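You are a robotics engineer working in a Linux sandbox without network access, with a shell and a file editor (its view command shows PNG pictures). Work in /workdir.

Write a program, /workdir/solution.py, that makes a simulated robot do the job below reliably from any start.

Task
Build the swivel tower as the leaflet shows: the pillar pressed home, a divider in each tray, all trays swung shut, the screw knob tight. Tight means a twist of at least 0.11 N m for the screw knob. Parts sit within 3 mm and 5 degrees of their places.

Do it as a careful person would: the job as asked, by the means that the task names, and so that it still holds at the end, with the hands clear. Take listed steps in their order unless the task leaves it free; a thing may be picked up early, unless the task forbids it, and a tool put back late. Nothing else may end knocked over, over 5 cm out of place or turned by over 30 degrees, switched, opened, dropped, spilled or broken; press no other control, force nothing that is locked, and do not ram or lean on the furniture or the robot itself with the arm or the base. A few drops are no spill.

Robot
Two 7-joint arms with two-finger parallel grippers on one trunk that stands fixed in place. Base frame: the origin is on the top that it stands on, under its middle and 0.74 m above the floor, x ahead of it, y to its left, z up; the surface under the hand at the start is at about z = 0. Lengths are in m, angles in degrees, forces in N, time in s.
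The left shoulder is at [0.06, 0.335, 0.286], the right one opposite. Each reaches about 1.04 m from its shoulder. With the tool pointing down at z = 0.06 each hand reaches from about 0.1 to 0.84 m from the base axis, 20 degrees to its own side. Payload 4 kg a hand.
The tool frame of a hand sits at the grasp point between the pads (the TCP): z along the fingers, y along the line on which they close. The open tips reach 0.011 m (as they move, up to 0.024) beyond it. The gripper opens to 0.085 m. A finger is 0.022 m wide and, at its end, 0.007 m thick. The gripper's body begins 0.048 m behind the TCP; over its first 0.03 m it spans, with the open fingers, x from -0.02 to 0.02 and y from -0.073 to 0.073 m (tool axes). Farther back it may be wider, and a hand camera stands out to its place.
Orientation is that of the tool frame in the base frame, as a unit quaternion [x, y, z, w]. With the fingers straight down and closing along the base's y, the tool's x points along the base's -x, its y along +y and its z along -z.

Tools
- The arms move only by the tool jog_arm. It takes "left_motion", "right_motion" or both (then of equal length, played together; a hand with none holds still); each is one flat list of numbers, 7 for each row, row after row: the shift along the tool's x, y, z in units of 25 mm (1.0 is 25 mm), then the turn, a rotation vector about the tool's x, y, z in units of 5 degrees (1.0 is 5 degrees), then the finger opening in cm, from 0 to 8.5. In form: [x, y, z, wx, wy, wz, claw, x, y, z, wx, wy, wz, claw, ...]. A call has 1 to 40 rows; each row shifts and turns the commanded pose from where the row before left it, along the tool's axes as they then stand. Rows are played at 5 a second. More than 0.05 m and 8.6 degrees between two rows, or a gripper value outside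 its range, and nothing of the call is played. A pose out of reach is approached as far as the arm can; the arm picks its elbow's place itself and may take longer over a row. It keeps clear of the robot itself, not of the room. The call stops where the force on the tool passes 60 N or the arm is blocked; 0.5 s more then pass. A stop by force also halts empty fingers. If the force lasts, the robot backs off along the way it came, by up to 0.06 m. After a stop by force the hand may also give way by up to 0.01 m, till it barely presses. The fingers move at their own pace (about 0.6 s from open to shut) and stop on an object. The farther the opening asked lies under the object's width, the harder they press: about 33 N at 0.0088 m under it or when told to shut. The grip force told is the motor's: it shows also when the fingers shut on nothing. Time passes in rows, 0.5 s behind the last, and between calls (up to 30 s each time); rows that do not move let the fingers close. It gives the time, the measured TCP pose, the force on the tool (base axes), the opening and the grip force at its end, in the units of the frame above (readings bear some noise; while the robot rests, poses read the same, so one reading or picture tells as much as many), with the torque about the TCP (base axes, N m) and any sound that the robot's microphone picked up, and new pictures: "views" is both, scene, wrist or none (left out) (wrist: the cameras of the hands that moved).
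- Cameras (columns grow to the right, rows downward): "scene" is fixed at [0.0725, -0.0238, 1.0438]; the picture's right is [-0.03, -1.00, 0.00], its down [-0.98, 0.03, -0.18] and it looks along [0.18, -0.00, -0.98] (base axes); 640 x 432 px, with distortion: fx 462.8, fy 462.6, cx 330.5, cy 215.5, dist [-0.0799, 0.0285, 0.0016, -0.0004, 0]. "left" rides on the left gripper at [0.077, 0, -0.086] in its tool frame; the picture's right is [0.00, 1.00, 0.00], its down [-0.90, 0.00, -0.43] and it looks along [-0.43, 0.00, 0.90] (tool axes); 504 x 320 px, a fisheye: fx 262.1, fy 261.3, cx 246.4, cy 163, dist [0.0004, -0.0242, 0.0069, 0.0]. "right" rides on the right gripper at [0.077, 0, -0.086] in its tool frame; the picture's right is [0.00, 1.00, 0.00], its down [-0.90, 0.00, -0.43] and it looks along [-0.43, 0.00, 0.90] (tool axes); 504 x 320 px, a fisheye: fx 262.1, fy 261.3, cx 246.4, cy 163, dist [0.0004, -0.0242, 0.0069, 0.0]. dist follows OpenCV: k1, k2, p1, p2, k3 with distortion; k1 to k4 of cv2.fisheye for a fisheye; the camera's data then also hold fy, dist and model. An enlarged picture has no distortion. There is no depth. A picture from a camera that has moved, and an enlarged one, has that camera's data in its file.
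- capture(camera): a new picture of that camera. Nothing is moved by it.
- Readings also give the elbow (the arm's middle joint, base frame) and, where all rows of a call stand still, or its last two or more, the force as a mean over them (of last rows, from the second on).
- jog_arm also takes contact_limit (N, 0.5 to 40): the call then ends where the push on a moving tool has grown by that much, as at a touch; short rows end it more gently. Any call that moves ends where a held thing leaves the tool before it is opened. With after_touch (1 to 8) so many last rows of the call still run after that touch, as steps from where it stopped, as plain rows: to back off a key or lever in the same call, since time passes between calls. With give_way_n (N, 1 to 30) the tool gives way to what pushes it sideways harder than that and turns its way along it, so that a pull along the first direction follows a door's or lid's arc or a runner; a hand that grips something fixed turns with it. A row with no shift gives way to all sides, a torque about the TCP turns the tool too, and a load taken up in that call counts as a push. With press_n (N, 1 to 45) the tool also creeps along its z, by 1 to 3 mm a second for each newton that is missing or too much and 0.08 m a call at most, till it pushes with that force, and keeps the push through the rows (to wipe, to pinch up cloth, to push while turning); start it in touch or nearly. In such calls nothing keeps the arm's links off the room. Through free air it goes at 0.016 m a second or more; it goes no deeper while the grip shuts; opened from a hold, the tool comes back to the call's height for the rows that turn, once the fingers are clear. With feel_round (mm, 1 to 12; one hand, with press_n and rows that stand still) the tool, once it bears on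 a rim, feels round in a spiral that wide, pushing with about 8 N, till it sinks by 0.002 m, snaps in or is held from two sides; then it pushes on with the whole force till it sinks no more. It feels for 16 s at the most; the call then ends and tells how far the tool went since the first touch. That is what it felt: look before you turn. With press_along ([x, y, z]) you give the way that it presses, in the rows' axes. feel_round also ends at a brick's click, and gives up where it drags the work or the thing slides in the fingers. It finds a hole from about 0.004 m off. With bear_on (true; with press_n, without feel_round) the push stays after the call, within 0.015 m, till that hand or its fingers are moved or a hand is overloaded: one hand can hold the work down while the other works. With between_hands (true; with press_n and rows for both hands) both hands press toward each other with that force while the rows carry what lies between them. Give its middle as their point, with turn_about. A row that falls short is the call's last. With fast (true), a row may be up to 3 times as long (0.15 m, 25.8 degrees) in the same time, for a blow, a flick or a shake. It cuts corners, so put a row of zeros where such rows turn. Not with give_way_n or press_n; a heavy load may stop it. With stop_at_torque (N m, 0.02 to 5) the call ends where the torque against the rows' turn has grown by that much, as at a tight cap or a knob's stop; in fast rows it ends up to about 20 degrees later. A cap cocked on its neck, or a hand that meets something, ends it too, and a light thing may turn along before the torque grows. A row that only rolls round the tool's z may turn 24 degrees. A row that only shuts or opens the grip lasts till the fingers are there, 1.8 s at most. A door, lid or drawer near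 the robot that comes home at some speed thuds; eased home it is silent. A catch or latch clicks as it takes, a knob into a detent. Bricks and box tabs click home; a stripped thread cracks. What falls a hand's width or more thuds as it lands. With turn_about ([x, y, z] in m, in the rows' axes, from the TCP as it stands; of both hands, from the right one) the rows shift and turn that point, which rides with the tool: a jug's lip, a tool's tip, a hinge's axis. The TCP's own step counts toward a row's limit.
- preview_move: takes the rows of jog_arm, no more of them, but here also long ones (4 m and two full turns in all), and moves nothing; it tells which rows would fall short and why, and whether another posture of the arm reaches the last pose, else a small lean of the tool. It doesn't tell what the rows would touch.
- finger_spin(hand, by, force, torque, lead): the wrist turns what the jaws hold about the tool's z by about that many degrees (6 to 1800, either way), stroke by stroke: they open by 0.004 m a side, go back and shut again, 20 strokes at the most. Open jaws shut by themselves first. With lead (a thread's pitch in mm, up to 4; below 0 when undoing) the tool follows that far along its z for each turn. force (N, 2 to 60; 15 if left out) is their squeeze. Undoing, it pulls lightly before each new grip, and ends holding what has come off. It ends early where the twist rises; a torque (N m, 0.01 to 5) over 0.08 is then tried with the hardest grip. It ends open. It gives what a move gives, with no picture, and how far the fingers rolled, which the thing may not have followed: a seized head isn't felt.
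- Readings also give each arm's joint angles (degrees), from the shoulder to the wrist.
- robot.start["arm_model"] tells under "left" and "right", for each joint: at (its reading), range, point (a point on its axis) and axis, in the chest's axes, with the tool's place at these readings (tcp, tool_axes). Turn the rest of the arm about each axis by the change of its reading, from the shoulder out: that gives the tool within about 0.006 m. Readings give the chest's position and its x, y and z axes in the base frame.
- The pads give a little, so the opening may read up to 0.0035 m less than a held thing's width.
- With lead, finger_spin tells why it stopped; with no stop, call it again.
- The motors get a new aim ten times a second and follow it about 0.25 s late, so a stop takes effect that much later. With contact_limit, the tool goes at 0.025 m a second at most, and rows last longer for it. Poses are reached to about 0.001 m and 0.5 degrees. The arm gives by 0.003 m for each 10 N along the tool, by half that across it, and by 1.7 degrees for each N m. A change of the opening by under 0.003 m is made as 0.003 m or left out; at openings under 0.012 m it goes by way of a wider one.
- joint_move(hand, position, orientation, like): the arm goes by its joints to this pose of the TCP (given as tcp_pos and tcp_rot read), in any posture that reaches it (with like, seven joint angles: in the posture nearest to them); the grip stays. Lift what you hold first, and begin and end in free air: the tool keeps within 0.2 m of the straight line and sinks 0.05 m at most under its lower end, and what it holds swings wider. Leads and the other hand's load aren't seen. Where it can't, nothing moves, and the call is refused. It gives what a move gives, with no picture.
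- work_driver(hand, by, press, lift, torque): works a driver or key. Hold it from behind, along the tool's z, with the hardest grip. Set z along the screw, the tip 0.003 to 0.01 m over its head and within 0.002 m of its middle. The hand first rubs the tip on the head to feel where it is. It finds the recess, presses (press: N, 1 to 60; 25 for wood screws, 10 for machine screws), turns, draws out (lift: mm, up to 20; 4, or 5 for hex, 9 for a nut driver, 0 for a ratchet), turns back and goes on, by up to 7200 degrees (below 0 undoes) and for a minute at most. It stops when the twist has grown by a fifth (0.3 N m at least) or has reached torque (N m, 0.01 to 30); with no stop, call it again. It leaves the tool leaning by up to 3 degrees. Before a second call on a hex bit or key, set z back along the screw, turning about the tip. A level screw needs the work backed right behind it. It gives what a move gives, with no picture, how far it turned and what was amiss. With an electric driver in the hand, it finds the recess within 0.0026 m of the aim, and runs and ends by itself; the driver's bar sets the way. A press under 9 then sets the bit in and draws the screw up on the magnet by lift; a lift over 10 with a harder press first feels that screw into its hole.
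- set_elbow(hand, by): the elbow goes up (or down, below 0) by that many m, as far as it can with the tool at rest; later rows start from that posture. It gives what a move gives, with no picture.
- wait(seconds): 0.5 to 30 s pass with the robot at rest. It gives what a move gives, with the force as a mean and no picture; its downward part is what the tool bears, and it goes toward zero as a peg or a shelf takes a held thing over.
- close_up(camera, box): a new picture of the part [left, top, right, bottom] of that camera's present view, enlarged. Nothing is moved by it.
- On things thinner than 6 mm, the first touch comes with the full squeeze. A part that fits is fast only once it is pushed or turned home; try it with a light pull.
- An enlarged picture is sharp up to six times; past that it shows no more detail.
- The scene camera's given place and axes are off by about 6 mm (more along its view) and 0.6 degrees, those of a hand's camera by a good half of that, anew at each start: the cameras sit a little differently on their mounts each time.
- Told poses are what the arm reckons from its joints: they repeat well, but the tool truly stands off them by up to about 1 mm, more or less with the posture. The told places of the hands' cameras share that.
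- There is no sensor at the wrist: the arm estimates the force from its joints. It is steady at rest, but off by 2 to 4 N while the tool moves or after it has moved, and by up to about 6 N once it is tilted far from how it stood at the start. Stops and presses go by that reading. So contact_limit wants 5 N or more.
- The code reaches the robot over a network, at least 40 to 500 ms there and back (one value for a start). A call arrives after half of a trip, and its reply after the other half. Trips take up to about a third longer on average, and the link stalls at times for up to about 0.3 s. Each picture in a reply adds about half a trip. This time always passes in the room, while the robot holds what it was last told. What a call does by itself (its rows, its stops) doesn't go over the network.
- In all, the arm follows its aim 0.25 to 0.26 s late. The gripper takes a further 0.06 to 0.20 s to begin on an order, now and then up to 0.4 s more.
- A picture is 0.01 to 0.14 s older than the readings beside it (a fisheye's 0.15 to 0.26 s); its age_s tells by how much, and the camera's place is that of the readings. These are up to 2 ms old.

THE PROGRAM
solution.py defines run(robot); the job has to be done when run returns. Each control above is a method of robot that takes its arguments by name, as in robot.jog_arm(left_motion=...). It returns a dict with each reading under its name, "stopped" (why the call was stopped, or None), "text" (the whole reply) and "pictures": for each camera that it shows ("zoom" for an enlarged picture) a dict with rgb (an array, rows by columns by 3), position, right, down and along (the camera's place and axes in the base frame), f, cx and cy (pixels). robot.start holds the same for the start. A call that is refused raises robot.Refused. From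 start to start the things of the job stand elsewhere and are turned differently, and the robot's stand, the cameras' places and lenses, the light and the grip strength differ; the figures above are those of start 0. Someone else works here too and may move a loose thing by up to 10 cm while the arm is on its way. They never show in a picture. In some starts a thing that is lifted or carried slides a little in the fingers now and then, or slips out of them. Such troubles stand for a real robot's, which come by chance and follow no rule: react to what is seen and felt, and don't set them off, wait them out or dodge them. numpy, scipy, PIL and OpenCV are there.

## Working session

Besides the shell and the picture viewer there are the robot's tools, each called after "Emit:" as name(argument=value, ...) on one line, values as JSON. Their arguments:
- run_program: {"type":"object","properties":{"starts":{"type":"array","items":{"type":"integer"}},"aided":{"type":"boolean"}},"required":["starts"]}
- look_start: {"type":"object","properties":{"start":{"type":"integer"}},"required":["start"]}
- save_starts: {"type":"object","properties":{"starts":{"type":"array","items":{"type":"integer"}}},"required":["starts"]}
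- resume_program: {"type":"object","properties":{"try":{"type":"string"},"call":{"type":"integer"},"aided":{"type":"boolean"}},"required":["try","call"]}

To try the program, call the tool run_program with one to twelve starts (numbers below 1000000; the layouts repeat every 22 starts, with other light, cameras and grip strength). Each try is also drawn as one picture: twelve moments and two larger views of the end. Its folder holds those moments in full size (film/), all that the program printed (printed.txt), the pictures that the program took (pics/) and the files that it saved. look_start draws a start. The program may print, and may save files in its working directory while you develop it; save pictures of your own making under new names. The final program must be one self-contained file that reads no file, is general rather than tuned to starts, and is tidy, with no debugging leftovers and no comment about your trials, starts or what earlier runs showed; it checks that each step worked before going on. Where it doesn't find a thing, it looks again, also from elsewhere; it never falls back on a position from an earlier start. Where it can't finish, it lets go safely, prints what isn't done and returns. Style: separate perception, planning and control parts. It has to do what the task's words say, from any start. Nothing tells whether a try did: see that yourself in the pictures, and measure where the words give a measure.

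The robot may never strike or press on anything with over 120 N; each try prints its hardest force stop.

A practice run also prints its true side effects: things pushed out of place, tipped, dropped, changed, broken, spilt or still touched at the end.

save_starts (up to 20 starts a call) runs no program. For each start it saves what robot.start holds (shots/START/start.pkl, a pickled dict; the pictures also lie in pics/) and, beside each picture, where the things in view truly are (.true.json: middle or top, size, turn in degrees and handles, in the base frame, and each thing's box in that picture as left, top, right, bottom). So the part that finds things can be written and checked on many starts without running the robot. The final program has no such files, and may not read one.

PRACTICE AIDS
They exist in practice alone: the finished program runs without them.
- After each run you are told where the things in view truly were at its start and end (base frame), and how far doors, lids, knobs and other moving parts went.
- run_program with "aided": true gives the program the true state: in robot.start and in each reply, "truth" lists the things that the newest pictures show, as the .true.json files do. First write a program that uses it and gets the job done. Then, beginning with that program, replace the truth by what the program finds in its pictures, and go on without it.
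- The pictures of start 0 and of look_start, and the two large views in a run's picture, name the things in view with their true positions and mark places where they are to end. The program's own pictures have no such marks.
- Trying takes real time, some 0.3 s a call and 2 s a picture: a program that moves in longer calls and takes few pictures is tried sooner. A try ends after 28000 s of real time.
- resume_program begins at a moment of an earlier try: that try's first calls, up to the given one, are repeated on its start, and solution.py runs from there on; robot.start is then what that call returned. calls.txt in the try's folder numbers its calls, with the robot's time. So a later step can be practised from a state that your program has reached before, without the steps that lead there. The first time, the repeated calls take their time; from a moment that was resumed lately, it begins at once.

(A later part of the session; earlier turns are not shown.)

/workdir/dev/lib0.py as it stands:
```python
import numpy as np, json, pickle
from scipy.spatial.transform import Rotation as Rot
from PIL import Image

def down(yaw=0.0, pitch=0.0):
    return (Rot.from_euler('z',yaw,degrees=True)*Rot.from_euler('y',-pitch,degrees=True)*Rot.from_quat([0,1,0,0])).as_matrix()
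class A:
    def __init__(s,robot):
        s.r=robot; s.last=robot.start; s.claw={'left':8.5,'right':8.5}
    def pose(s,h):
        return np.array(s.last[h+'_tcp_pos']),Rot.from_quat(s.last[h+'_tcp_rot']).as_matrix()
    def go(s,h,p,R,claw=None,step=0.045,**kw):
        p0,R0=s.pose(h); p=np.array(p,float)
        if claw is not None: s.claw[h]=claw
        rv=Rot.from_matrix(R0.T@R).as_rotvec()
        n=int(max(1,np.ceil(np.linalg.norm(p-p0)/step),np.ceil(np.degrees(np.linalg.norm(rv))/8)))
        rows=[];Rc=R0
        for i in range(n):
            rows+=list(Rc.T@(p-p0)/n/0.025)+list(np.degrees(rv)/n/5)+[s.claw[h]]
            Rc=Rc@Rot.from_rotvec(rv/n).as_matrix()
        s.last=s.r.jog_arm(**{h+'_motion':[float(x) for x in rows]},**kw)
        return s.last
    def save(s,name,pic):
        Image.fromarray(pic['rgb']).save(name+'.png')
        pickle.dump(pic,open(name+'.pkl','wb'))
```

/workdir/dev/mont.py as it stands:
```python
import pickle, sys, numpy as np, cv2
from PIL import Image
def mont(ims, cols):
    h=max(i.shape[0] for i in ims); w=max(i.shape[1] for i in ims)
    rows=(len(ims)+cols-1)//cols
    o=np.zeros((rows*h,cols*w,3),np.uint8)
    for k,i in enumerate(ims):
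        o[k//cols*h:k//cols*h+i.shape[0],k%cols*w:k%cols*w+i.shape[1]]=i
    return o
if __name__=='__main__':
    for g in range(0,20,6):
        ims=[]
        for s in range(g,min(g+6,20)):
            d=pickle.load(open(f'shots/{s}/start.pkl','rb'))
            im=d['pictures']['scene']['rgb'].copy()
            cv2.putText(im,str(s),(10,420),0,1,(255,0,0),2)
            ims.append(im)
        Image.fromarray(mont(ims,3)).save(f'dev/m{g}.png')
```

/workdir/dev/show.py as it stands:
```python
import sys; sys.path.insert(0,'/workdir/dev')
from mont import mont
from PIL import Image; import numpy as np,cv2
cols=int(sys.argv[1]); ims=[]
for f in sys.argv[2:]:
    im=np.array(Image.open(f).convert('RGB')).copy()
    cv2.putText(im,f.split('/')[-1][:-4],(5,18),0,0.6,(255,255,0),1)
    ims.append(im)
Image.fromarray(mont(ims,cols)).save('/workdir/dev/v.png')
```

Emit:
run_program(starts=[0])

```text
start 0: the program ran to its end; ended at 50 s after 35 calls; force stops 0; side effects: none; picture: runs/004_start0/film.png
truly, at the start (base frame, m): tower foot middle [0.259, -0.058, 0.076], turned 17.0 degrees; blue round tray middle [0.276, -0.271, 0.012], turned -22.0 degrees; white divider middle [0.48, -0.233, 0.018], turned 0.0 degrees; green round tray middle [0.207, 0.213, 0.012], turned -80.0 degrees; white divider middle [0.48, -0.259, 0.018], turned 0.0 degrees; yellow round tray middle [0.396, -0.148, 0.012], turned -1.0 degrees; white divider middle [0.48, -0.285, 0.018], turned 0.0 degrees; orange round tray middle [0.266, 0.096, 0.012], turned -78.0 degrees; white divider middle [0.48, -0.311, 0.018], turned 0.0 degrees; red round tray middle [0.449, 0.125, 0.012], turned 102.0 degrees; white divider middle [0.48, -0.337, 0.018], turned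 0.0 degrees; tower lid middle [0.419, -0.006, 0.012], turned -77.0 degrees; white pillar middle [0.475, -0.13, 0.068], turned -90.0 degrees; screw knob middle [0.379, -0.297, 0.011], turned 85.0 degrees; leaflet middle [0.639, -0.09, 0.133], turned -90.0 degrees; jute twine reel middle [0.395, 0.215, 0.022], turned -90.0 degrees
truly, at the end (base frame, m): tower foot middle [0.259, -0.058, 0.076], turned 17.0 degrees; blue round tray middle [0.276, -0.271, 0.012], turned -22.0 degrees; green round tray middle [0.207, 0.213, 0.012], turned -80.0 degrees; yellow round tray middle [0.396, -0.148, 0.012], turned -1.0 degrees; white divider middle [0.48, -0.285, 0.018], turned 0.0 degrees; orange round tray middle [0.266, 0.096, 0.012], turned -78.0 degrees; red round tray middle [0.449, 0.125, 0.012], turned 102.0 degrees; white divider middle [0.48, -0.337, 0.018], turned 0.0 degrees; tower lid middle [0.419, -0.006, 0.012], turned -77.0 degrees; white pillar middle [0.475, -0.13, 0.068], turned -90.0 degrees; screw knob middle [0.379, -0.297, 0.011], turned 85.0 degrees; jute twine reel middle [0.395, 0.215, 0.022], turned -90.0 degrees; big cardboard bundle middle [0.465, 0.47, 0.018], turned -90.0 degrees; leaflet middle [0.639, -0.09, 0.133], turned -90.0 degrees

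right_tcp_pos: [0.3002, -0.2001, 0.2797]
right_tcp_rot: [0.708, -0.706, -0.001, -0.002]
right_wrist_force: [-2.4, -3.5, 1.4]
right_ft_torque: [0.55, -0.14, -0.13]
right_finger_gap: 0.0851
right_grasp_force: 0.1
right_joint angles: [-77.1, -30.6, -68.8, 113.1, -29.0, 80.3, -73.1]
right_elbow: [0.0021, -0.1178, 0.645]
clock: 25.7
right_tcp_pos: [0.3296, -0.0385, 0.4118]
right_tcp_rot: [0.599, -0.596, -0.379, -0.377]
right_wrist_force: [-2.0, -2.5, 0.8]
right_ft_torque: [-0.13, -0.05, -0.4]
right_finger_gap: 0.0851
right_grasp_force: 0.1
right_joint angles: [-38.4, 1.7, -41.1, 119.8, -68.0, 74.7, -62.4]
right_elbow: [0.0618, -0.3408, 0.7069]
clock: 27.4
left_tcp_pos: [0.3291, 0.2006, 0.2998]
left_tcp_rot: [0.0, 1.0, 0.0, 0.0]
left_wrist_force: [1.1, -0.4, 0.1]
left_ft_torque: [0.17, 0.1, -0.21]
left_finger_gap: 0.0851
left_grasp_force: 0.0
left_joint angles: [-0.4, 0.7, -25.9, 107.4, 0.3, 71.9, 154.3]
left_elbow: [0.062, 0.336, 0.7071]
left joints allow a turn about the tool's z of: [20.0, -330.0]
clock: 32.3
left_tcp_pos: [0.33, 0.2, 0.2996]
left_tcp_rot: [-0.706, 0.708, 0.0, 0.004]
left_wrist_force: [0.7, 0.0, -0.6]
left_ft_torque: [0.09, 0.06, -0.17]
left_finger_gap: 0.0851
left_grasp_force: 0.0
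left_joint angles: [1.7, 0.7, -24.3, 107.4, 0.7, 71.8, 63.8]
left_elbow: [0.0631, 0.336, 0.7069]
left joints allow a turn about the tool's z of: [110.0, -230.0]
clock: 35.5
left_tcp_pos: [0.3302, 0.1999, 0.2995]
left_tcp_rot: [0.708, -0.706, 0.0, 0.003]
left_wrist_force: [-0.2, 0.3, -0.5]
left_ft_torque: [-0.07, -0.12, -0.16]
left_finger_gap: 0.0
left_grasp_force: 26.2
left_joint angles: [1.4, 0.9, -24.0, 107.3, 0.2, 72.0, 64.5]
left_elbow: [0.0639, 0.3359, 0.707]
left joints allow a turn about the tool's z of: [110.0, -240.0]
clock: 42.5
left_tcp_pos: [0.3302, 0.2004, 0.2998]
left_tcp_rot: [0.709, 0.705, -0.002, -0.001]
left_wrist_force: [-1.2, -0.5, -1.3]
left_ft_torque: [0.11, -0.15, -0.35]
left_finger_gap: 0.0
left_grasp_force: 26.7
left_joint angles: [4.7, 0.9, -20.7, 107.2, 0.1, 72.2, -115.1]
left_elbow: [0.0651, 0.3349, 0.7071]
left joints allow a turn about the tool's z of: [290.0, -60.0]
clock: 49.5
left_tcp_pos: [0.3304, 0.2004, 0.2997]
left_tcp_rot: [0.708, -0.706, 0.002, -0.001]
left_wrist_force: [-0.3, 0.9, -0.8]
left_ft_torque: [-0.15, -0.1, -0.14]
left_finger_gap: 0.03
left_grasp_force: 0.1
left_joint angles: [3.6, 0.6, -21.8, 107.5, 0.3, 71.7, 64.2]
left_elbow: [0.063, 0.3361, 0.7069]
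left joints allow a turn about the tool's z of: [110.0, -240.0]
```

```bash
cd /workdir; cat runs/004*/printed.txt | cut -c1-900 | grep -v -e ft_torque -e grasp_force -e wrist_force -e elbow: | head -70
```

```text
['Refused', 'start']
[0.25, -0.27, 0.1] {'stopped': None, 'text': 'right hand would fall short: row 4 (row 4: joint 4 at its end (1 is at the shoulder); short by 0.04 m and 1.0 degrees; no clear posture reaches the last pose from here; it does with the tool turned by [-10.0, 11.0, -2.0] degrees about the base axes)', 'right hand would fall short': 'row 4 (row 4: joint 4 at its end (1 is at the shoulder); short by 0.04 m and 1.0 degrees; no clear posture reaches the last pose from here; it does with the tool turned by [-10.0, 11.0, -2.0] degrees about the base axes)'}
[0.15, -0.3, 0.03] {'stopped': None, 'text': 'right hand would fall short: row 3, 4 (row 3: joint 4 at its end (1 is at the shoulder); short by 0.025 m and 0.0 degrees; no clear posture reaches the last pose from here; it does with the tool turned by [-21.0, 21.0, 0.0] degrees about the base axes)', 'right hand would fall short': 'row 3, 4 (row 3: joint 4 at its end (1 is at the shoulder); short by 0.025 m and 0.0 degrees; no clear posture reaches the last pose from here; it does with the tool turned by [-21.0, 21.0, 0.0] degrees about the base axes)'}
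[0.15, -0.3, 0.03] {'stopped': None, 'text': 'right hand would fall short: row 4 (row 4: joint 4 at its end (1 is at the shoulder); short by 0.022 m and 1.0 degrees; no clear posture reaches the last pose from here; it does with the tool turned by [-14.0, 0.0, 6.0] degrees about the base axes)', 'right hand would fall short': 'row 4 (row 4: joint 4 at its end (1 is at the shoulder); short by 0.022 m and 1.0 degrees; no clear posture reaches the last pose from here; it does with the tool turned by [-14.0, 0.0, 6.0] degrees about the base axes)'}
[0.3, 0.3, 0.03] {'stopped': None, 'text': 'right hand would fall short: row 3, 4 (row 3: the arm would meet the other arm; short by 0.083 m and 9.0 degrees; another posture of the arm reaches the last pose)', 'right hand would fall short': 'row 3, 4 (row 3: the arm would meet the other arm; short by 0.083 m and 9.0 degrees; another posture of the arm reaches the last pose)'}
[0.43, 0.1, 0.33] {'stopped': None, 'text': 'right hand would fall short: row 4 (row 4: the arm would meet the other arm; short by 0.03 m and 0.0 degrees; no clear posture reaches the last pose from here; it does with the tool turned by [11.0, 11.0, 0.0] degrees about the base axes)', 'right hand would fall short': 'row 4 (row 4: the arm would meet the other arm; short by 0.03 m and 0.0 degrees; no clear posture reaches the last pose from here; it does with the tool turned by [11.0, 11.0, 0.0] degrees about the base axes)'}
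[0.05, -0.16, 0.03] {'stopped': None, 'text': 'right hand would fall short: row 3, 4 (row 3: joint 4 at its end (1 is at the shoulder); short by 0.019 m and 0.0 degrees; no clear posture reaches the last pose from here; it does with the tool turned by [-15.0, 0.0, 0.0] degrees about the base axes)', 'right hand would fall short': 'row 3, 4 (row 3: joint 4 at its end (1 is at the shoulder); short by 0.019 m and 0.0 degrees; no clear posture reaches the last pose from here; it does with the tool turned by [-15.0, 0.0, 0.0] degrees about the base axes)'}
[0.3, -0.1, 0.1] {'stopped': None, 'text': 'right hand would fall short: row 3, 4 (row 3: joint 6, 7 at its end (1 is at the shoulder); short by 0.03 m and 21.0 degrees; another posture of the arm reaches the last pose)', 'right hand would fall short': 'row 3, 4 (row 3: joint 6, 7 at its end (1 is at the shoulder); short by 0.03 m and 21.0 degrees; another posture of the arm reaches the last pose)'}
[0.3, -0.1, 0.1] {'stopped': None, 'text': 'every row is in reach', 'every row is in reach': ''}
clock: 3.6
right_tcp_pos: [0.2744, -0.257, 0.1304]
right_tcp_rot: [0.001, 0.997, 0.002, 0.074]
right_finger_gap: 0.0851
right_joint angles: [-18.9, 5.5, -43.8, 145.0, 17.8, 24.2, 139.5]
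right hand out of reach, approached as far as the arm can: row 7 (row 7: joint 4 at its end (1 is at the shoulder); short by 0.041 m and 1.0 degrees)
right joints allow a turn about the tool's z of: [320.0, -130.0]
clock: 5.2
right_tcp_pos: [0.3, -0.2698, 0.2501]
right_tcp_rot: [-0.002, 1.0, 0.002, 0.003]
right_finger_gap: 0.0851
right_joint angles: [-35.9, -5.0, -44.9, 121.0, -4.1, 62.3, 173.2]
right joints allow a turn about the tool's z of: [360.0, 0.0]
clock: 13.5
right_tcp_pos: [0.3004, -0.2001, 0.2802]
right_tcp_rot: [0.996, -0.088, 0.001, 0.0]
right_finger_gap: 0.0851
right_joint angles: [-87.8, -46.1, -59.6, 113.1, -38.5, 93.5, 25.0]
clock: 14.9
right_tcp_pos: [0.2996, -0.1993, 0.2795]
right_tcp_rot: [0.996, 0.088, -0.002, -0.002]
right_finger_gap: 0.0851
right_joint angles: [-82.4, -38.2, -64.8, 113.0, -34.2, 86.6, 36.0]
clock: 21.3
right_tcp_pos: [0.3002, -0.2001, 0.2797]
right_tcp_rot: [0.708, -0.706, -0.001, -0.002]
right_finger_gap: 0.0851
right_joint angles: [-77.1, -30.6, -68.8, 113.1, -29.0, 80.3, -73.1]
clock: 25.7
right_tcp_pos: [0.3296, -0.0385, 0.4118]
right_tcp_rot: [0.599, -0.596, -0.379, -0.377]
right_finger_gap: 0.0851
right_joint angles: [-38.4, 1.7, -41.1, 119.8, -68.0, 74.7, -62.4]
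clock: 27.4
left_tcp_pos: [0.3291, 0.2006, 0.2998]
left_tcp_rot: [0.0, 1.0, 0.0, 0.0]
left_finger_gap: 0.0851
left_joint angles: [-0.4, 0.7, -25.9, 107.4, 0.3, 71.9, 154.3]
left joints allow a turn about the tool's z of: [20.0, -330.0]
clock: 32.3
left_tcp_pos: [0.33, 0.2, 0.2996]
left_tcp_rot: [-0.706, 0.708, 0.0, 0.004]
left_finger_gap: 0.0851
left_joint angles: [1.7, 0.7, -24.3, 107.4, 0.7, 71.8, 63.8]
left joints allow a turn about the tool's z of: [110.0, -230.0]
clock: 35.5
left_tcp_pos: [0.3302, 0.1999, 0.2995]
left_tcp_rot: [0.708, -0.706, 0.0, 0.003]
left_finger_gap: 0.0
left_joint angles: [1.4, 0.9, -24.0, 107.3, 0.2, 72.0, 64.5]
left joints allow a turn about the tool's z of: [110.0, -240.0]
clock: 42.5
left_tcp_pos: [0.3302, 0.2004, 0.2998]
left_tcp_rot: [0.709, 0.705, -0.002, -0.001]
left_finger_gap: 0.0
left_joint angles: [4.7, 0.9, -20.7, 107.2, 0.1, 72.2, -115.1]
left joints allow a turn about the tool's z of: [290.0, -60.0]
clock: 49.5
left_tcp_pos: [0.3304, 0.2004, 0.2997]
left_tcp_rot: [0.708, -0.706, 0.002, -0.001]
left_finger_gap: 0.03
```

```bash
cd /workdir; d=runs/004_start0; python3 dev/show.py 4 $d/{g0_8.5,g90_8.5,g90_0,g-90_0,own90_8.5,own90_0,own90_3.0}.png
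```

```text
(no output)
```

View /workdir/dev/v.png

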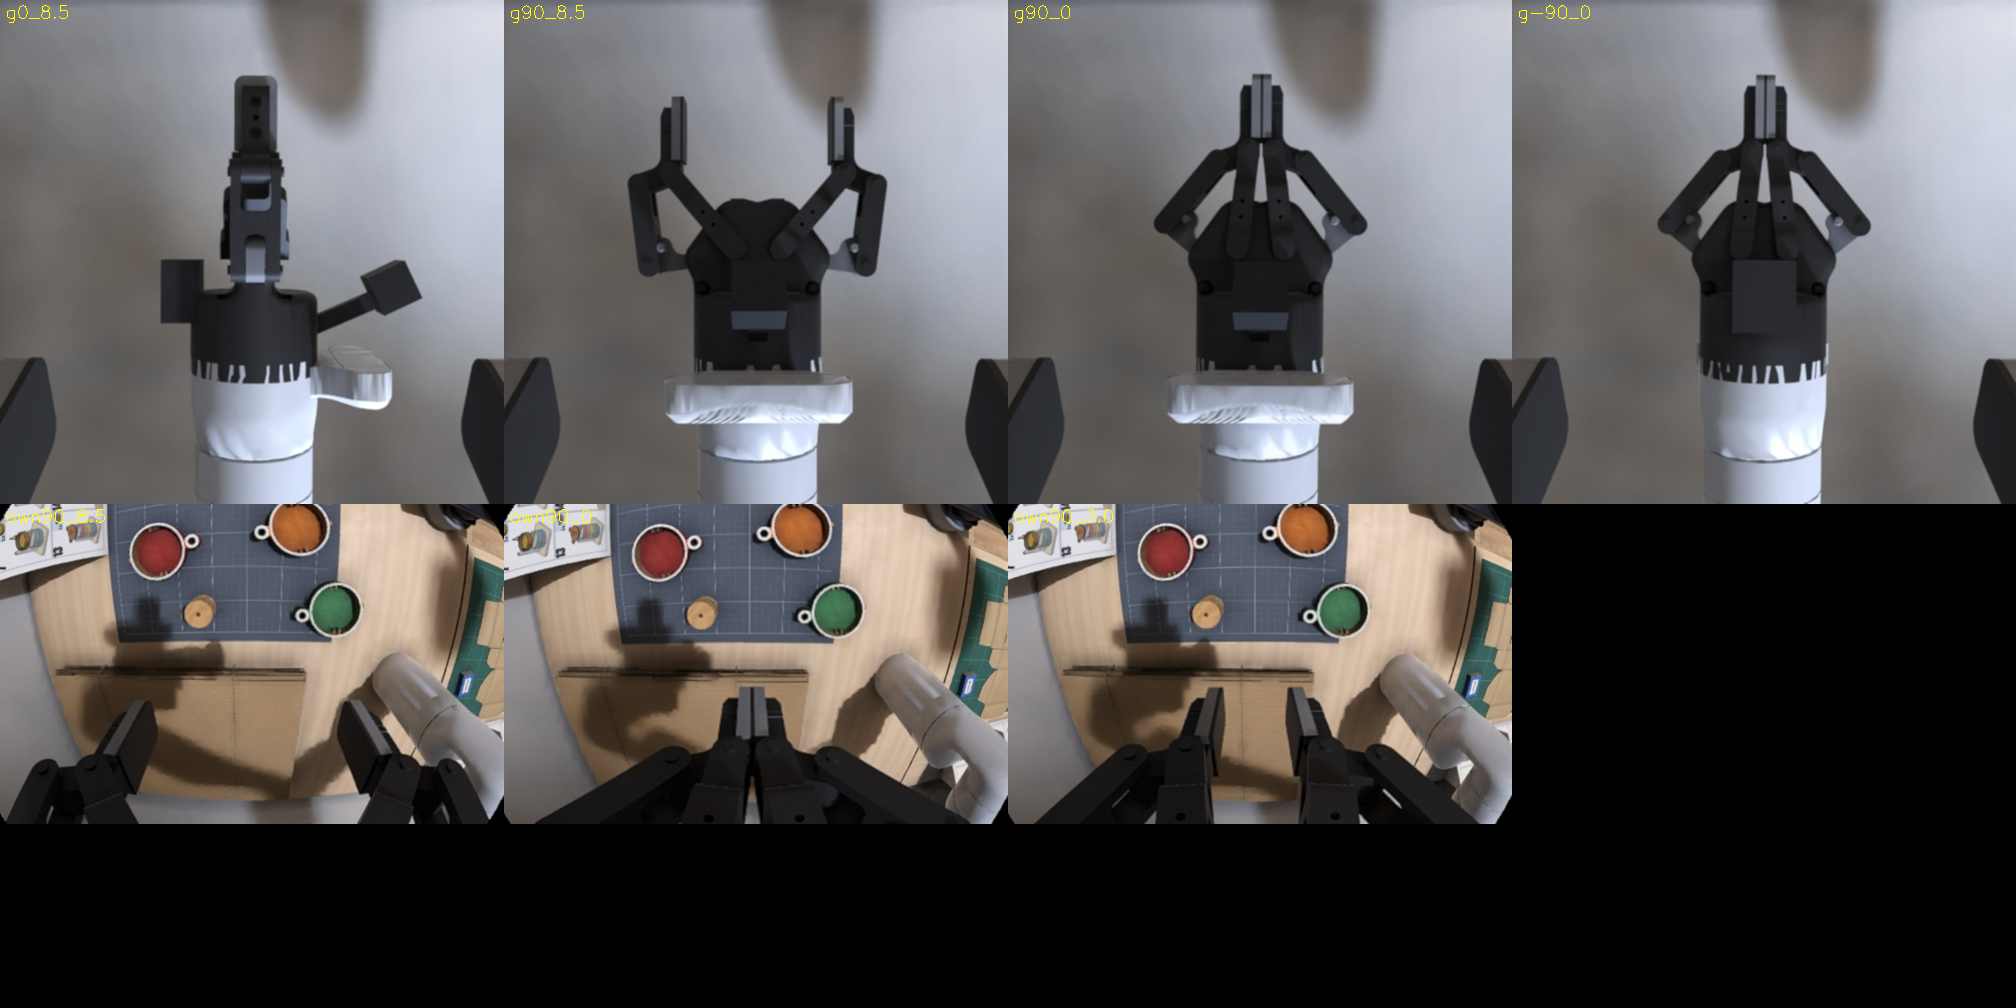

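```bash
cd /workdir; cat > dev/rect.py <<'E'
import pickle,sys,numpy as np,cv2
sys.path.insert(0,'/workdir/dev')
from mont import mont
from PIL import Image
def proj(p,X):
    d=X-np.array(p['position']); x=d@p['right']; y=d@p['down']; z=d@p['along']
    return np.stack([p['cx']+p['f']*x/z,p['cy']+p['f']*y/z],-1)
def rect(p,c,yaw,half,N=900,grid=0.005,vertical=False):
    u=np.linspace(-half,half,N); a=np.radians(yaw)
    ex=np.array([np.cos(a),np.sin(a),0]); ey=np.array([-np.sin(a),np.cos(a),0])
    if vertical: ey=np.array([0,0,1.])
    X=np.array(c)+u[None,:,None]*ex-u[:,None,None]*ey
    uv=proj(p,X).astype(np.float32)
    im=cv2.remap(p['rgb'],uv[...,0],uv[...,1],cv2.INTER_CUBIC)
    ov=im.copy()
    for k in range(-int(half/grid),int(half/grid)+1):
        q=int(round((k*grid+half)/(2*half)*(N-1)))
        col=(255,0,0) if k%2==0 else (0,255,0)
        cv2.line(ov,(q,0),(q,N),col,1); cv2.line(ov,(0,q),(N,q),col,1)
    im=cv2.addWeighted(im,0.75,ov,0.25,0)
    for k in range(-int(half/grid),int(half/grid)+1):
        q=int(round((k*grid+half)/(2*half)*(N-1)))
        if k%2==0: cv2.putText(im,f'{k*grid*1000:.0f}',(q-8,12),0,0.4,(255,255,0)); cv2.putText(im,f'{-k*grid*1000:.0f}',(0,q+4),0,0.4,(255,255,0))
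    return im
E
python3 - <<'E'
import sys; sys.path.insert(0,'/workdir/dev')
from rect import *
L=lambda n:pickle.load(open(f'/workdir/runs/003_start0/{n}.pkl','rb'))
ims=[rect(L('blue0'),[0.276,-0.271,0.024],-22,0.06,800),rect(L('lid0'),[0.419,-0.006,0.005],-77,0.06,800),rect(L('foot0'),[0.259,-0.058,0.012],17,0.07,800),rect(L('rack0'),[0.48,-0.285,0.014],0,0.08,800)]
Image.fromarray(mont(ims,2)).save('/workdir/dev/v.png')
E
```

```text
(no output)
```

View /workdir/dev/v.png

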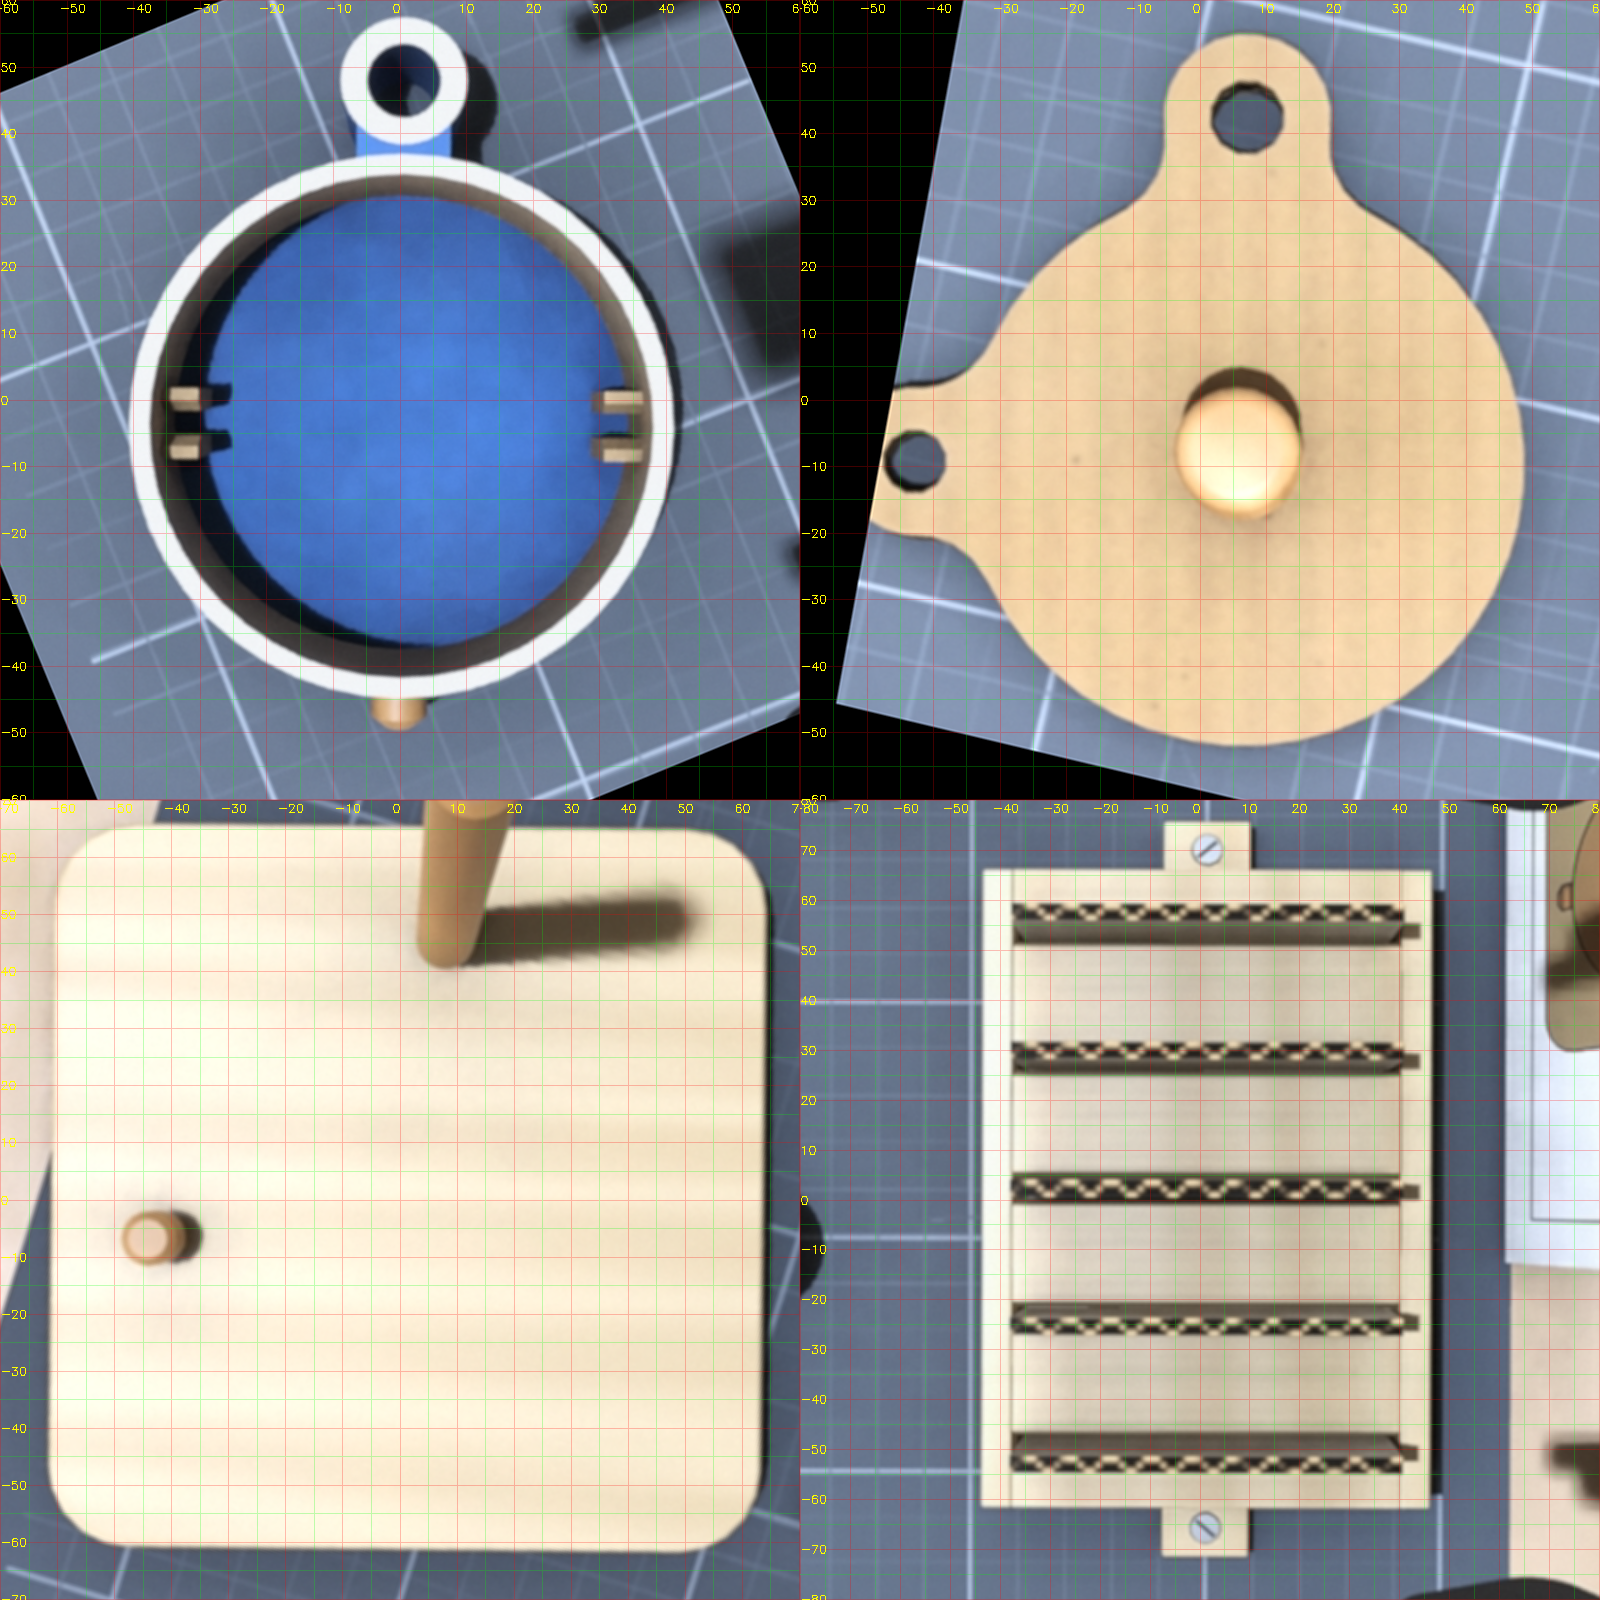

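```bash
cd /workdir
cat dev/lib0.py > solution.py; cat >> solution.py <<'E'
def err(a,h,p,R):
    p0,R0=a.pose(h)
    return np.round((p0-p)*1000,1),np.round(np.degrees(Rot.from_matrix(R0@R.T).as_rotvec()),2)
def run(robot):
    a=A(robot)
    h='right'
    for p,R in (([0.35,-0.2,0.25],down(-30,0)),([0.4,-0.25,0.2],down(-70,10))):
        p=np.array(p)
        for i in range(4):
            r=a.go(h,p,R); print(r['clock'],err(a,h,p,R),r[h+'_wrist_force'])
        a.last=robot.wait(seconds=1); print('w',err(a,h,p,R))
        for i in range(2):
            a.last=robot.jog_arm(right_motion=[0,0,0,0,0,0,8.5]); print('z',err(a,h,p,R))
        for i in range(5):
            a.last=robot.jog_arm(right_motion=[0.012,0,0,0,0,0,8.5]); print('s',err(a,h,p,R))
        for i in range(5):
            a.last=robot.jog_arm(right_motion=[0,-0.012,0,0,0,0,8.5]); print('s',err(a,h,p,R))
    # table touch with closed fingers
    for xy in ([0.37,-0.22],):
        a.go(h,xy+[0.06],down(-90),claw=0)
        r=a.go(h,xy+[0.0],down(-90),claw=0,step=0.003,contact_limit=6); print(r['text'])
        r=robot.wait(seconds=1); a.last=r;print(r[h+'_tcp_pos'],r[h+'_wrist_force'])
        for i in range(8):
            a.last=r=robot.jog_arm(right_motion=[0,0,-0.02,0,0,0,0]+[0,0,0,0,0,0,0]*2);print(r[h+'_tcp_pos'],r[h+'_wrist_force'])
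    a.go(h,[0.37,-0.22,0.1],down(-90),claw=8.5)
    a.go(h,[0.37,-0.22,0.1],down(-90),claw=8.5)
    for box in ([0,0,504,320],[92,0,412,320],[0,0,252,160],[200,130,253,183]):
        z=robot.close_up(camera=h,box=box); p=z['pictures']['zoom']; print(box,z['text'],p['rgb'].shape,p['f'],p['cx'],p['cy'],p['along'],p['position'])
        a.save(f'z{box[0]}_{box[2]}',p)
    p=robot.capture(camera=h)['pictures'][h]; print(p['along'],p['position']); a.save('full',p)
    z=robot.close_up(camera='scene',box=[200,100,400,300]); p=z['pictures']['zoom']; print(z['text'],p['rgb'].shape,p['f'],p['cx'],p['cy'],p['along'])
E
```

```text
(no output)
```

Emit:
run_program(starts=[0], aided=true)

```text
start 0: the program ran to its end; ended at 55 s after 53 calls; force stops 0; side effects: none; picture: runs/005_start0/film.png
truly, at the start (base frame, m): tower foot middle [0.259, -0.058, 0.076], turned 17.0 degrees; blue round tray middle [0.276, -0.271, 0.012], turned -22.0 degrees; white divider middle [0.48, -0.233, 0.018], turned 0.0 degrees; green round tray middle [0.207, 0.213, 0.012], turned -80.0 degrees; white divider middle [0.48, -0.259, 0.018], turned 0.0 degrees; yellow round tray middle [0.396, -0.148, 0.012], turned -1.0 degrees; white divider middle [0.48, -0.285, 0.018], turned 0.0 degrees; orange round tray middle [0.266, 0.096, 0.012], turned -78.0 degrees; white divider middle [0.48, -0.311, 0.018], turned 0.0 degrees; red round tray middle [0.449, 0.125, 0.012], turned 102.0 degrees; white divider middle [0.48, -0.337, 0.018], turned 0.0 degrees; tower lid middle [0.419, -0.006, 0.012], turned -77.0 degrees; white pillar middle [0.475, -0.13, 0.068], turned -90.0 degrees; screw knob middle [0.379, -0.297, 0.011], turned 85.0 degrees; leaflet middle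 [0.639, -0.09, 0.133], turned -90.0 degrees; jute twine reel middle [0.395, 0.215, 0.022], turned -90.0 degrees
truly, at the end (base frame, m): tower foot middle [0.259, -0.058, 0.076], turned 17.0 degrees; blue round tray middle [0.276, -0.271, 0.012], turned -22.0 degrees; white divider middle [0.48, -0.233, 0.018], turned 0.0 degrees; green round tray middle [0.207, 0.213, 0.012], turned -80.0 degrees; white divider middle [0.48, -0.259, 0.018], turned 0.0 degrees; yellow round tray middle [0.396, -0.148, 0.012], turned -1.0 degrees; white divider middle [0.48, -0.285, 0.018], turned 0.0 degrees; orange round tray middle [0.266, 0.096, 0.012], turned -78.0 degrees; white divider middle [0.48, -0.311, 0.018], turned 0.0 degrees; red round tray middle [0.449, 0.125, 0.012], turned 102.0 degrees; white divider middle [0.48, -0.337, 0.018], turned 0.0 degrees; tower lid middle [0.419, -0.006, 0.012], turned -77.0 degrees; white pillar middle [0.475, -0.13, 0.068], turned -90.0 degrees; screw knob middle [0.379, -0.297, 0.011], turned 85.0 degrees; sloping panel middle [0.355, -0.437, 0.043], turned -90.0 degrees; black thread reel middle [0.225, -0.39, 0.017], turned -90.0 degrees
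0.09]))
s (array([0.4, 0.8, 0.1]), array([-0.07,  0.11,  0.09]))
s (array([0.5, 0.8, 0.1]), array([-0.07,  0.11,  0.09]))
s (array([0.4, 0.8, 0.1]), array([-0.07,  0.11,  0.09]))
s (array([-0.5,  0.7,  0.1]), array([-0.07,  0.11,  0.09]))
s (array([-0.5,  0.7,  0.1]), array([-0.07,  0.11,  0.09]))
s (array([-0.5,  0.7,  0.1]), array([-0.07,  0.11,  0.09]))
s (array([-1.1,  0.8,  0.1]), array([-0.07,  0.11,  0.09]))
clock: 38.4
left_tcp_pos: [0.4292, 0.1656, 0.3504]
left_tcp_rot: [0.0, 1.0, 0.0, 0.0]
left_wrist_force: [0.3, 0.2, -0.5]
left_ft_torque: [-0.05, 0.06, -0.03]
left_finger_gap: 0.0851
left_grasp_force: 0.0
left_joint angles: [4.2, 14.4, -25.9, 83.4, 6.3, 83.6, 149.8]
left_elbow: [0.1621, 0.3279, 0.6941]
right_tcp_pos: [0.3702, -0.2195, 0.0237]
right_tcp_rot: [0.706, 0.708, 0.0, 0.0]
right_wrist_force: [-2.0, -1.8, 2.0]
right_ft_torque: [0.21, -0.11, -0.06]
right_finger_gap: 0.0
right_grasp_force: 26.0
right_joint angles: [7.8, 35.6, -15.6, 128.2, 28.0, 19.3, 42.8]
right_elbow: [0.3022, -0.3019, 0.6289]
right joints allow a turn about the tool's z of: [320.0, -180.0]
chest position: [0.0, 0.0001, 0.2858]
chest axes: [[1.0, 0.0, 0.0], [0.0, 1.0, 0.0], [0.0, 0.0, 1.0]]
stopped in row 14 (right hand): the force on the tool changed by as much as was asked; the commanded pose now lies on the row's line, as far along as the tool got
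[0.3702, -0.2196, 0.0237] [-2.1, -1.9, 1.8]
[0.3702, -0.2196, 0.0237] [-2.0, -2.0, 1.8]
[0.3701, -0.2195, 0.0248] [-2.0, -1.6, 1.9]
[0.37, -0.2195, 0.0248] [-2.0, -1.6, 2.1]
[0.3703, -0.2195, 0.0257] [-2.3, -2.0, 1.2]
[0.3703, -0.2195, 0.0257] [-2.3, -2.0, 1.1]
[0.3703, -0.2196, 0.0269] [-1.6, -2.5, 1.1]
[0.3703, -0.2196, 0.0269] [-1.7, -2.5, 1.2]
[0.3701, -0.2194, 0.028] [-1.9, -1.9, 1.8]
[0, 0, 504, 320] 0.45 times; it has an f, cx and cy of its own (504, 504, 3) 117.5 251.8 251.8 [ 0.0011 -0.4301 -0.9027] [ 0.3706 -0.1427  0.1859]
[92, 0, 412, 320] 1.12 times; it has an f, cx and cy of its own (504, 504, 3) 293.2 239.3 258.6 [ 0.0014 -0.4302 -0.9027] [ 0.3705 -0.1428  0.186 ]
[0, 0, 252, 160] 0.89 times; it has an f, cx and cy of its own (504, 504, 3) 232.3 498.0 498.0 [ 0.0013 -0.4302 -0.9027] [ 0.3705 -0.1428  0.1859]
[200, 130, 253, 183] 7.17 times; it has an f, cx and cy of its own (504, 504, 3) 1880.1 397.3 299.8 [ 0.0012 -0.4302 -0.9027] [ 0.3705 -0.1428  0.1859]
[ 0.0012 -0.4302 -0.9027] [ 0.3705 -0.1428  0.1859]
2.15 times; it has an f, cx and cy of its own (435, 640, 3) 996.4 386.6 251.9 [ 0.1824 -0.0047 -0.9832]
```

```bash
cd /workdir; cat runs/005*/printed.txt | cut -c1-300 | head -36; d=runs/005_start0; python3 dev/show.py 3 $d/z*.png $d/full.png
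```

```text
1.5 (array([ 0.3, -0.8,  0.3]), array([ 0.  ,  0.  , -0.13])) [-1.0, 0.6, 1.2]
2.4 (array([0.1, 0.5, 0.2]), array([ 0.03,  0.11, -0.02])) [-0.4, 0.7, 1.4]
3.3 (array([ 0.1,  0.5, -0.9]), array([ 0.03,  0.11, -0.02])) [-0.3, 0.3, 1.4]
4.2 (array([ 0.1, -0.6,  0.2]), array([ 0.03,  0.11, -0.02])) [-0.7, -1.0, 1.1]
w (array([ 0.1, -0.5,  0.2]), array([ 0.03,  0.11, -0.02]))
z (array([ 0.1, -0.5,  0.2]), array([ 0.03,  0.11, -0.02]))
z (array([ 0.1, -0.5,  0.2]), array([ 0.03,  0.11, -0.02]))
s (array([ 0.1, -0.5,  0.2]), array([ 0.03,  0.11, -0.02]))
s (array([-0.7,  0.5,  0.1]), array([ 0.03,  0.11, -0.02]))
s (array([-0.7,  0.4,  0.2]), array([ 0.03,  0.11, -0.02]))
s (array([-0.7,  0.4,  0.1]), array([ 0.03,  0.11, -0.02]))
s (array([-0.7,  0.4,  0.1]), array([ 0.03,  0.11, -0.02]))
s (array([-2. ,  0.5,  0.2]), array([ 0.03,  0.11, -0.02]))
s (array([-2. ,  0.5,  0.2]), array([ 0.03,  0.11, -0.02]))
s (array([-2. , -0.8,  0. ]), array([ 0.03,  0.11, -0.02]))
s (array([-2. , -0.7,  0.1]), array([ 0.03,  0.11, -0.02]))
s (array([-2. , -0.7,  0.1]), array([ 0.03,  0.11, -0.02]))
18.4 (array([-0.1, -0.4,  0.4]), array([-0.01, -0.22, -0.04])) [-1.0, -0.9, 1.9]
19.3 (array([-0.2, -0.4,  0.8]), array([ 0.01, -0.36,  0.22])) [-0.8, -1.0, 2.0]
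20.2 (array([-0.3,  0.9, -0.6]), array([-0.07,  0.12,  0.18])) [-1.6, -2.5, 2.9]
21.0 (array([ 0.4, -0.2,  0.2]), array([0.09, 0.14, 0.09])) [-2.6, -3.0, 2.2]
w (array([ 0.4, -0.2,  0.2]), array([-0.07,  0.11,  0.09]))
z (array([ 0.5, -0.2,  0.2]), array([-0.07,  0.11,  0.09]))
z (array([ 0.4, -0.2,  0.2]), array([-0.07,  0.11,  0.09]))
s (array([ 0.4, -0.2,  0.2]), array([-0.07,  0.11,  0.09]))
s (array([0.5, 0.9, 0.2]), array([-0.07,  0.11,  0.09]))
s (array([0.4, 0.8, 0.1]), array([-0.07,  0.11,  0.09]))
s (array([0.4, 0.8, 0.1]), array([-0.07,  0.11,  0.09]))
s (array([0.5, 0.8, 0.1]), array([-0.07,  0.11,  0.09]))
s (array([0.4, 0.8, 0.1]), array([-0.07,  0.11,  0.09]))
s (array([-0.5,  0.7,  0.1]), array([-0.07,  0.11,  0.09]))
s (array([-0.5,  0.7,  0.1]), array([-0.07,  0.11,  0.09]))
s (array([-0.5,  0.7,  0.1]), array([-0.07,  0.11,  0.09]))
s (array([-1.1,  0.8,  0.1]), array([-0.07,  0.11,  0.09]))
clock: 38.4
left_tcp_pos: [0.4292, 0.1656, 0.3504]
```

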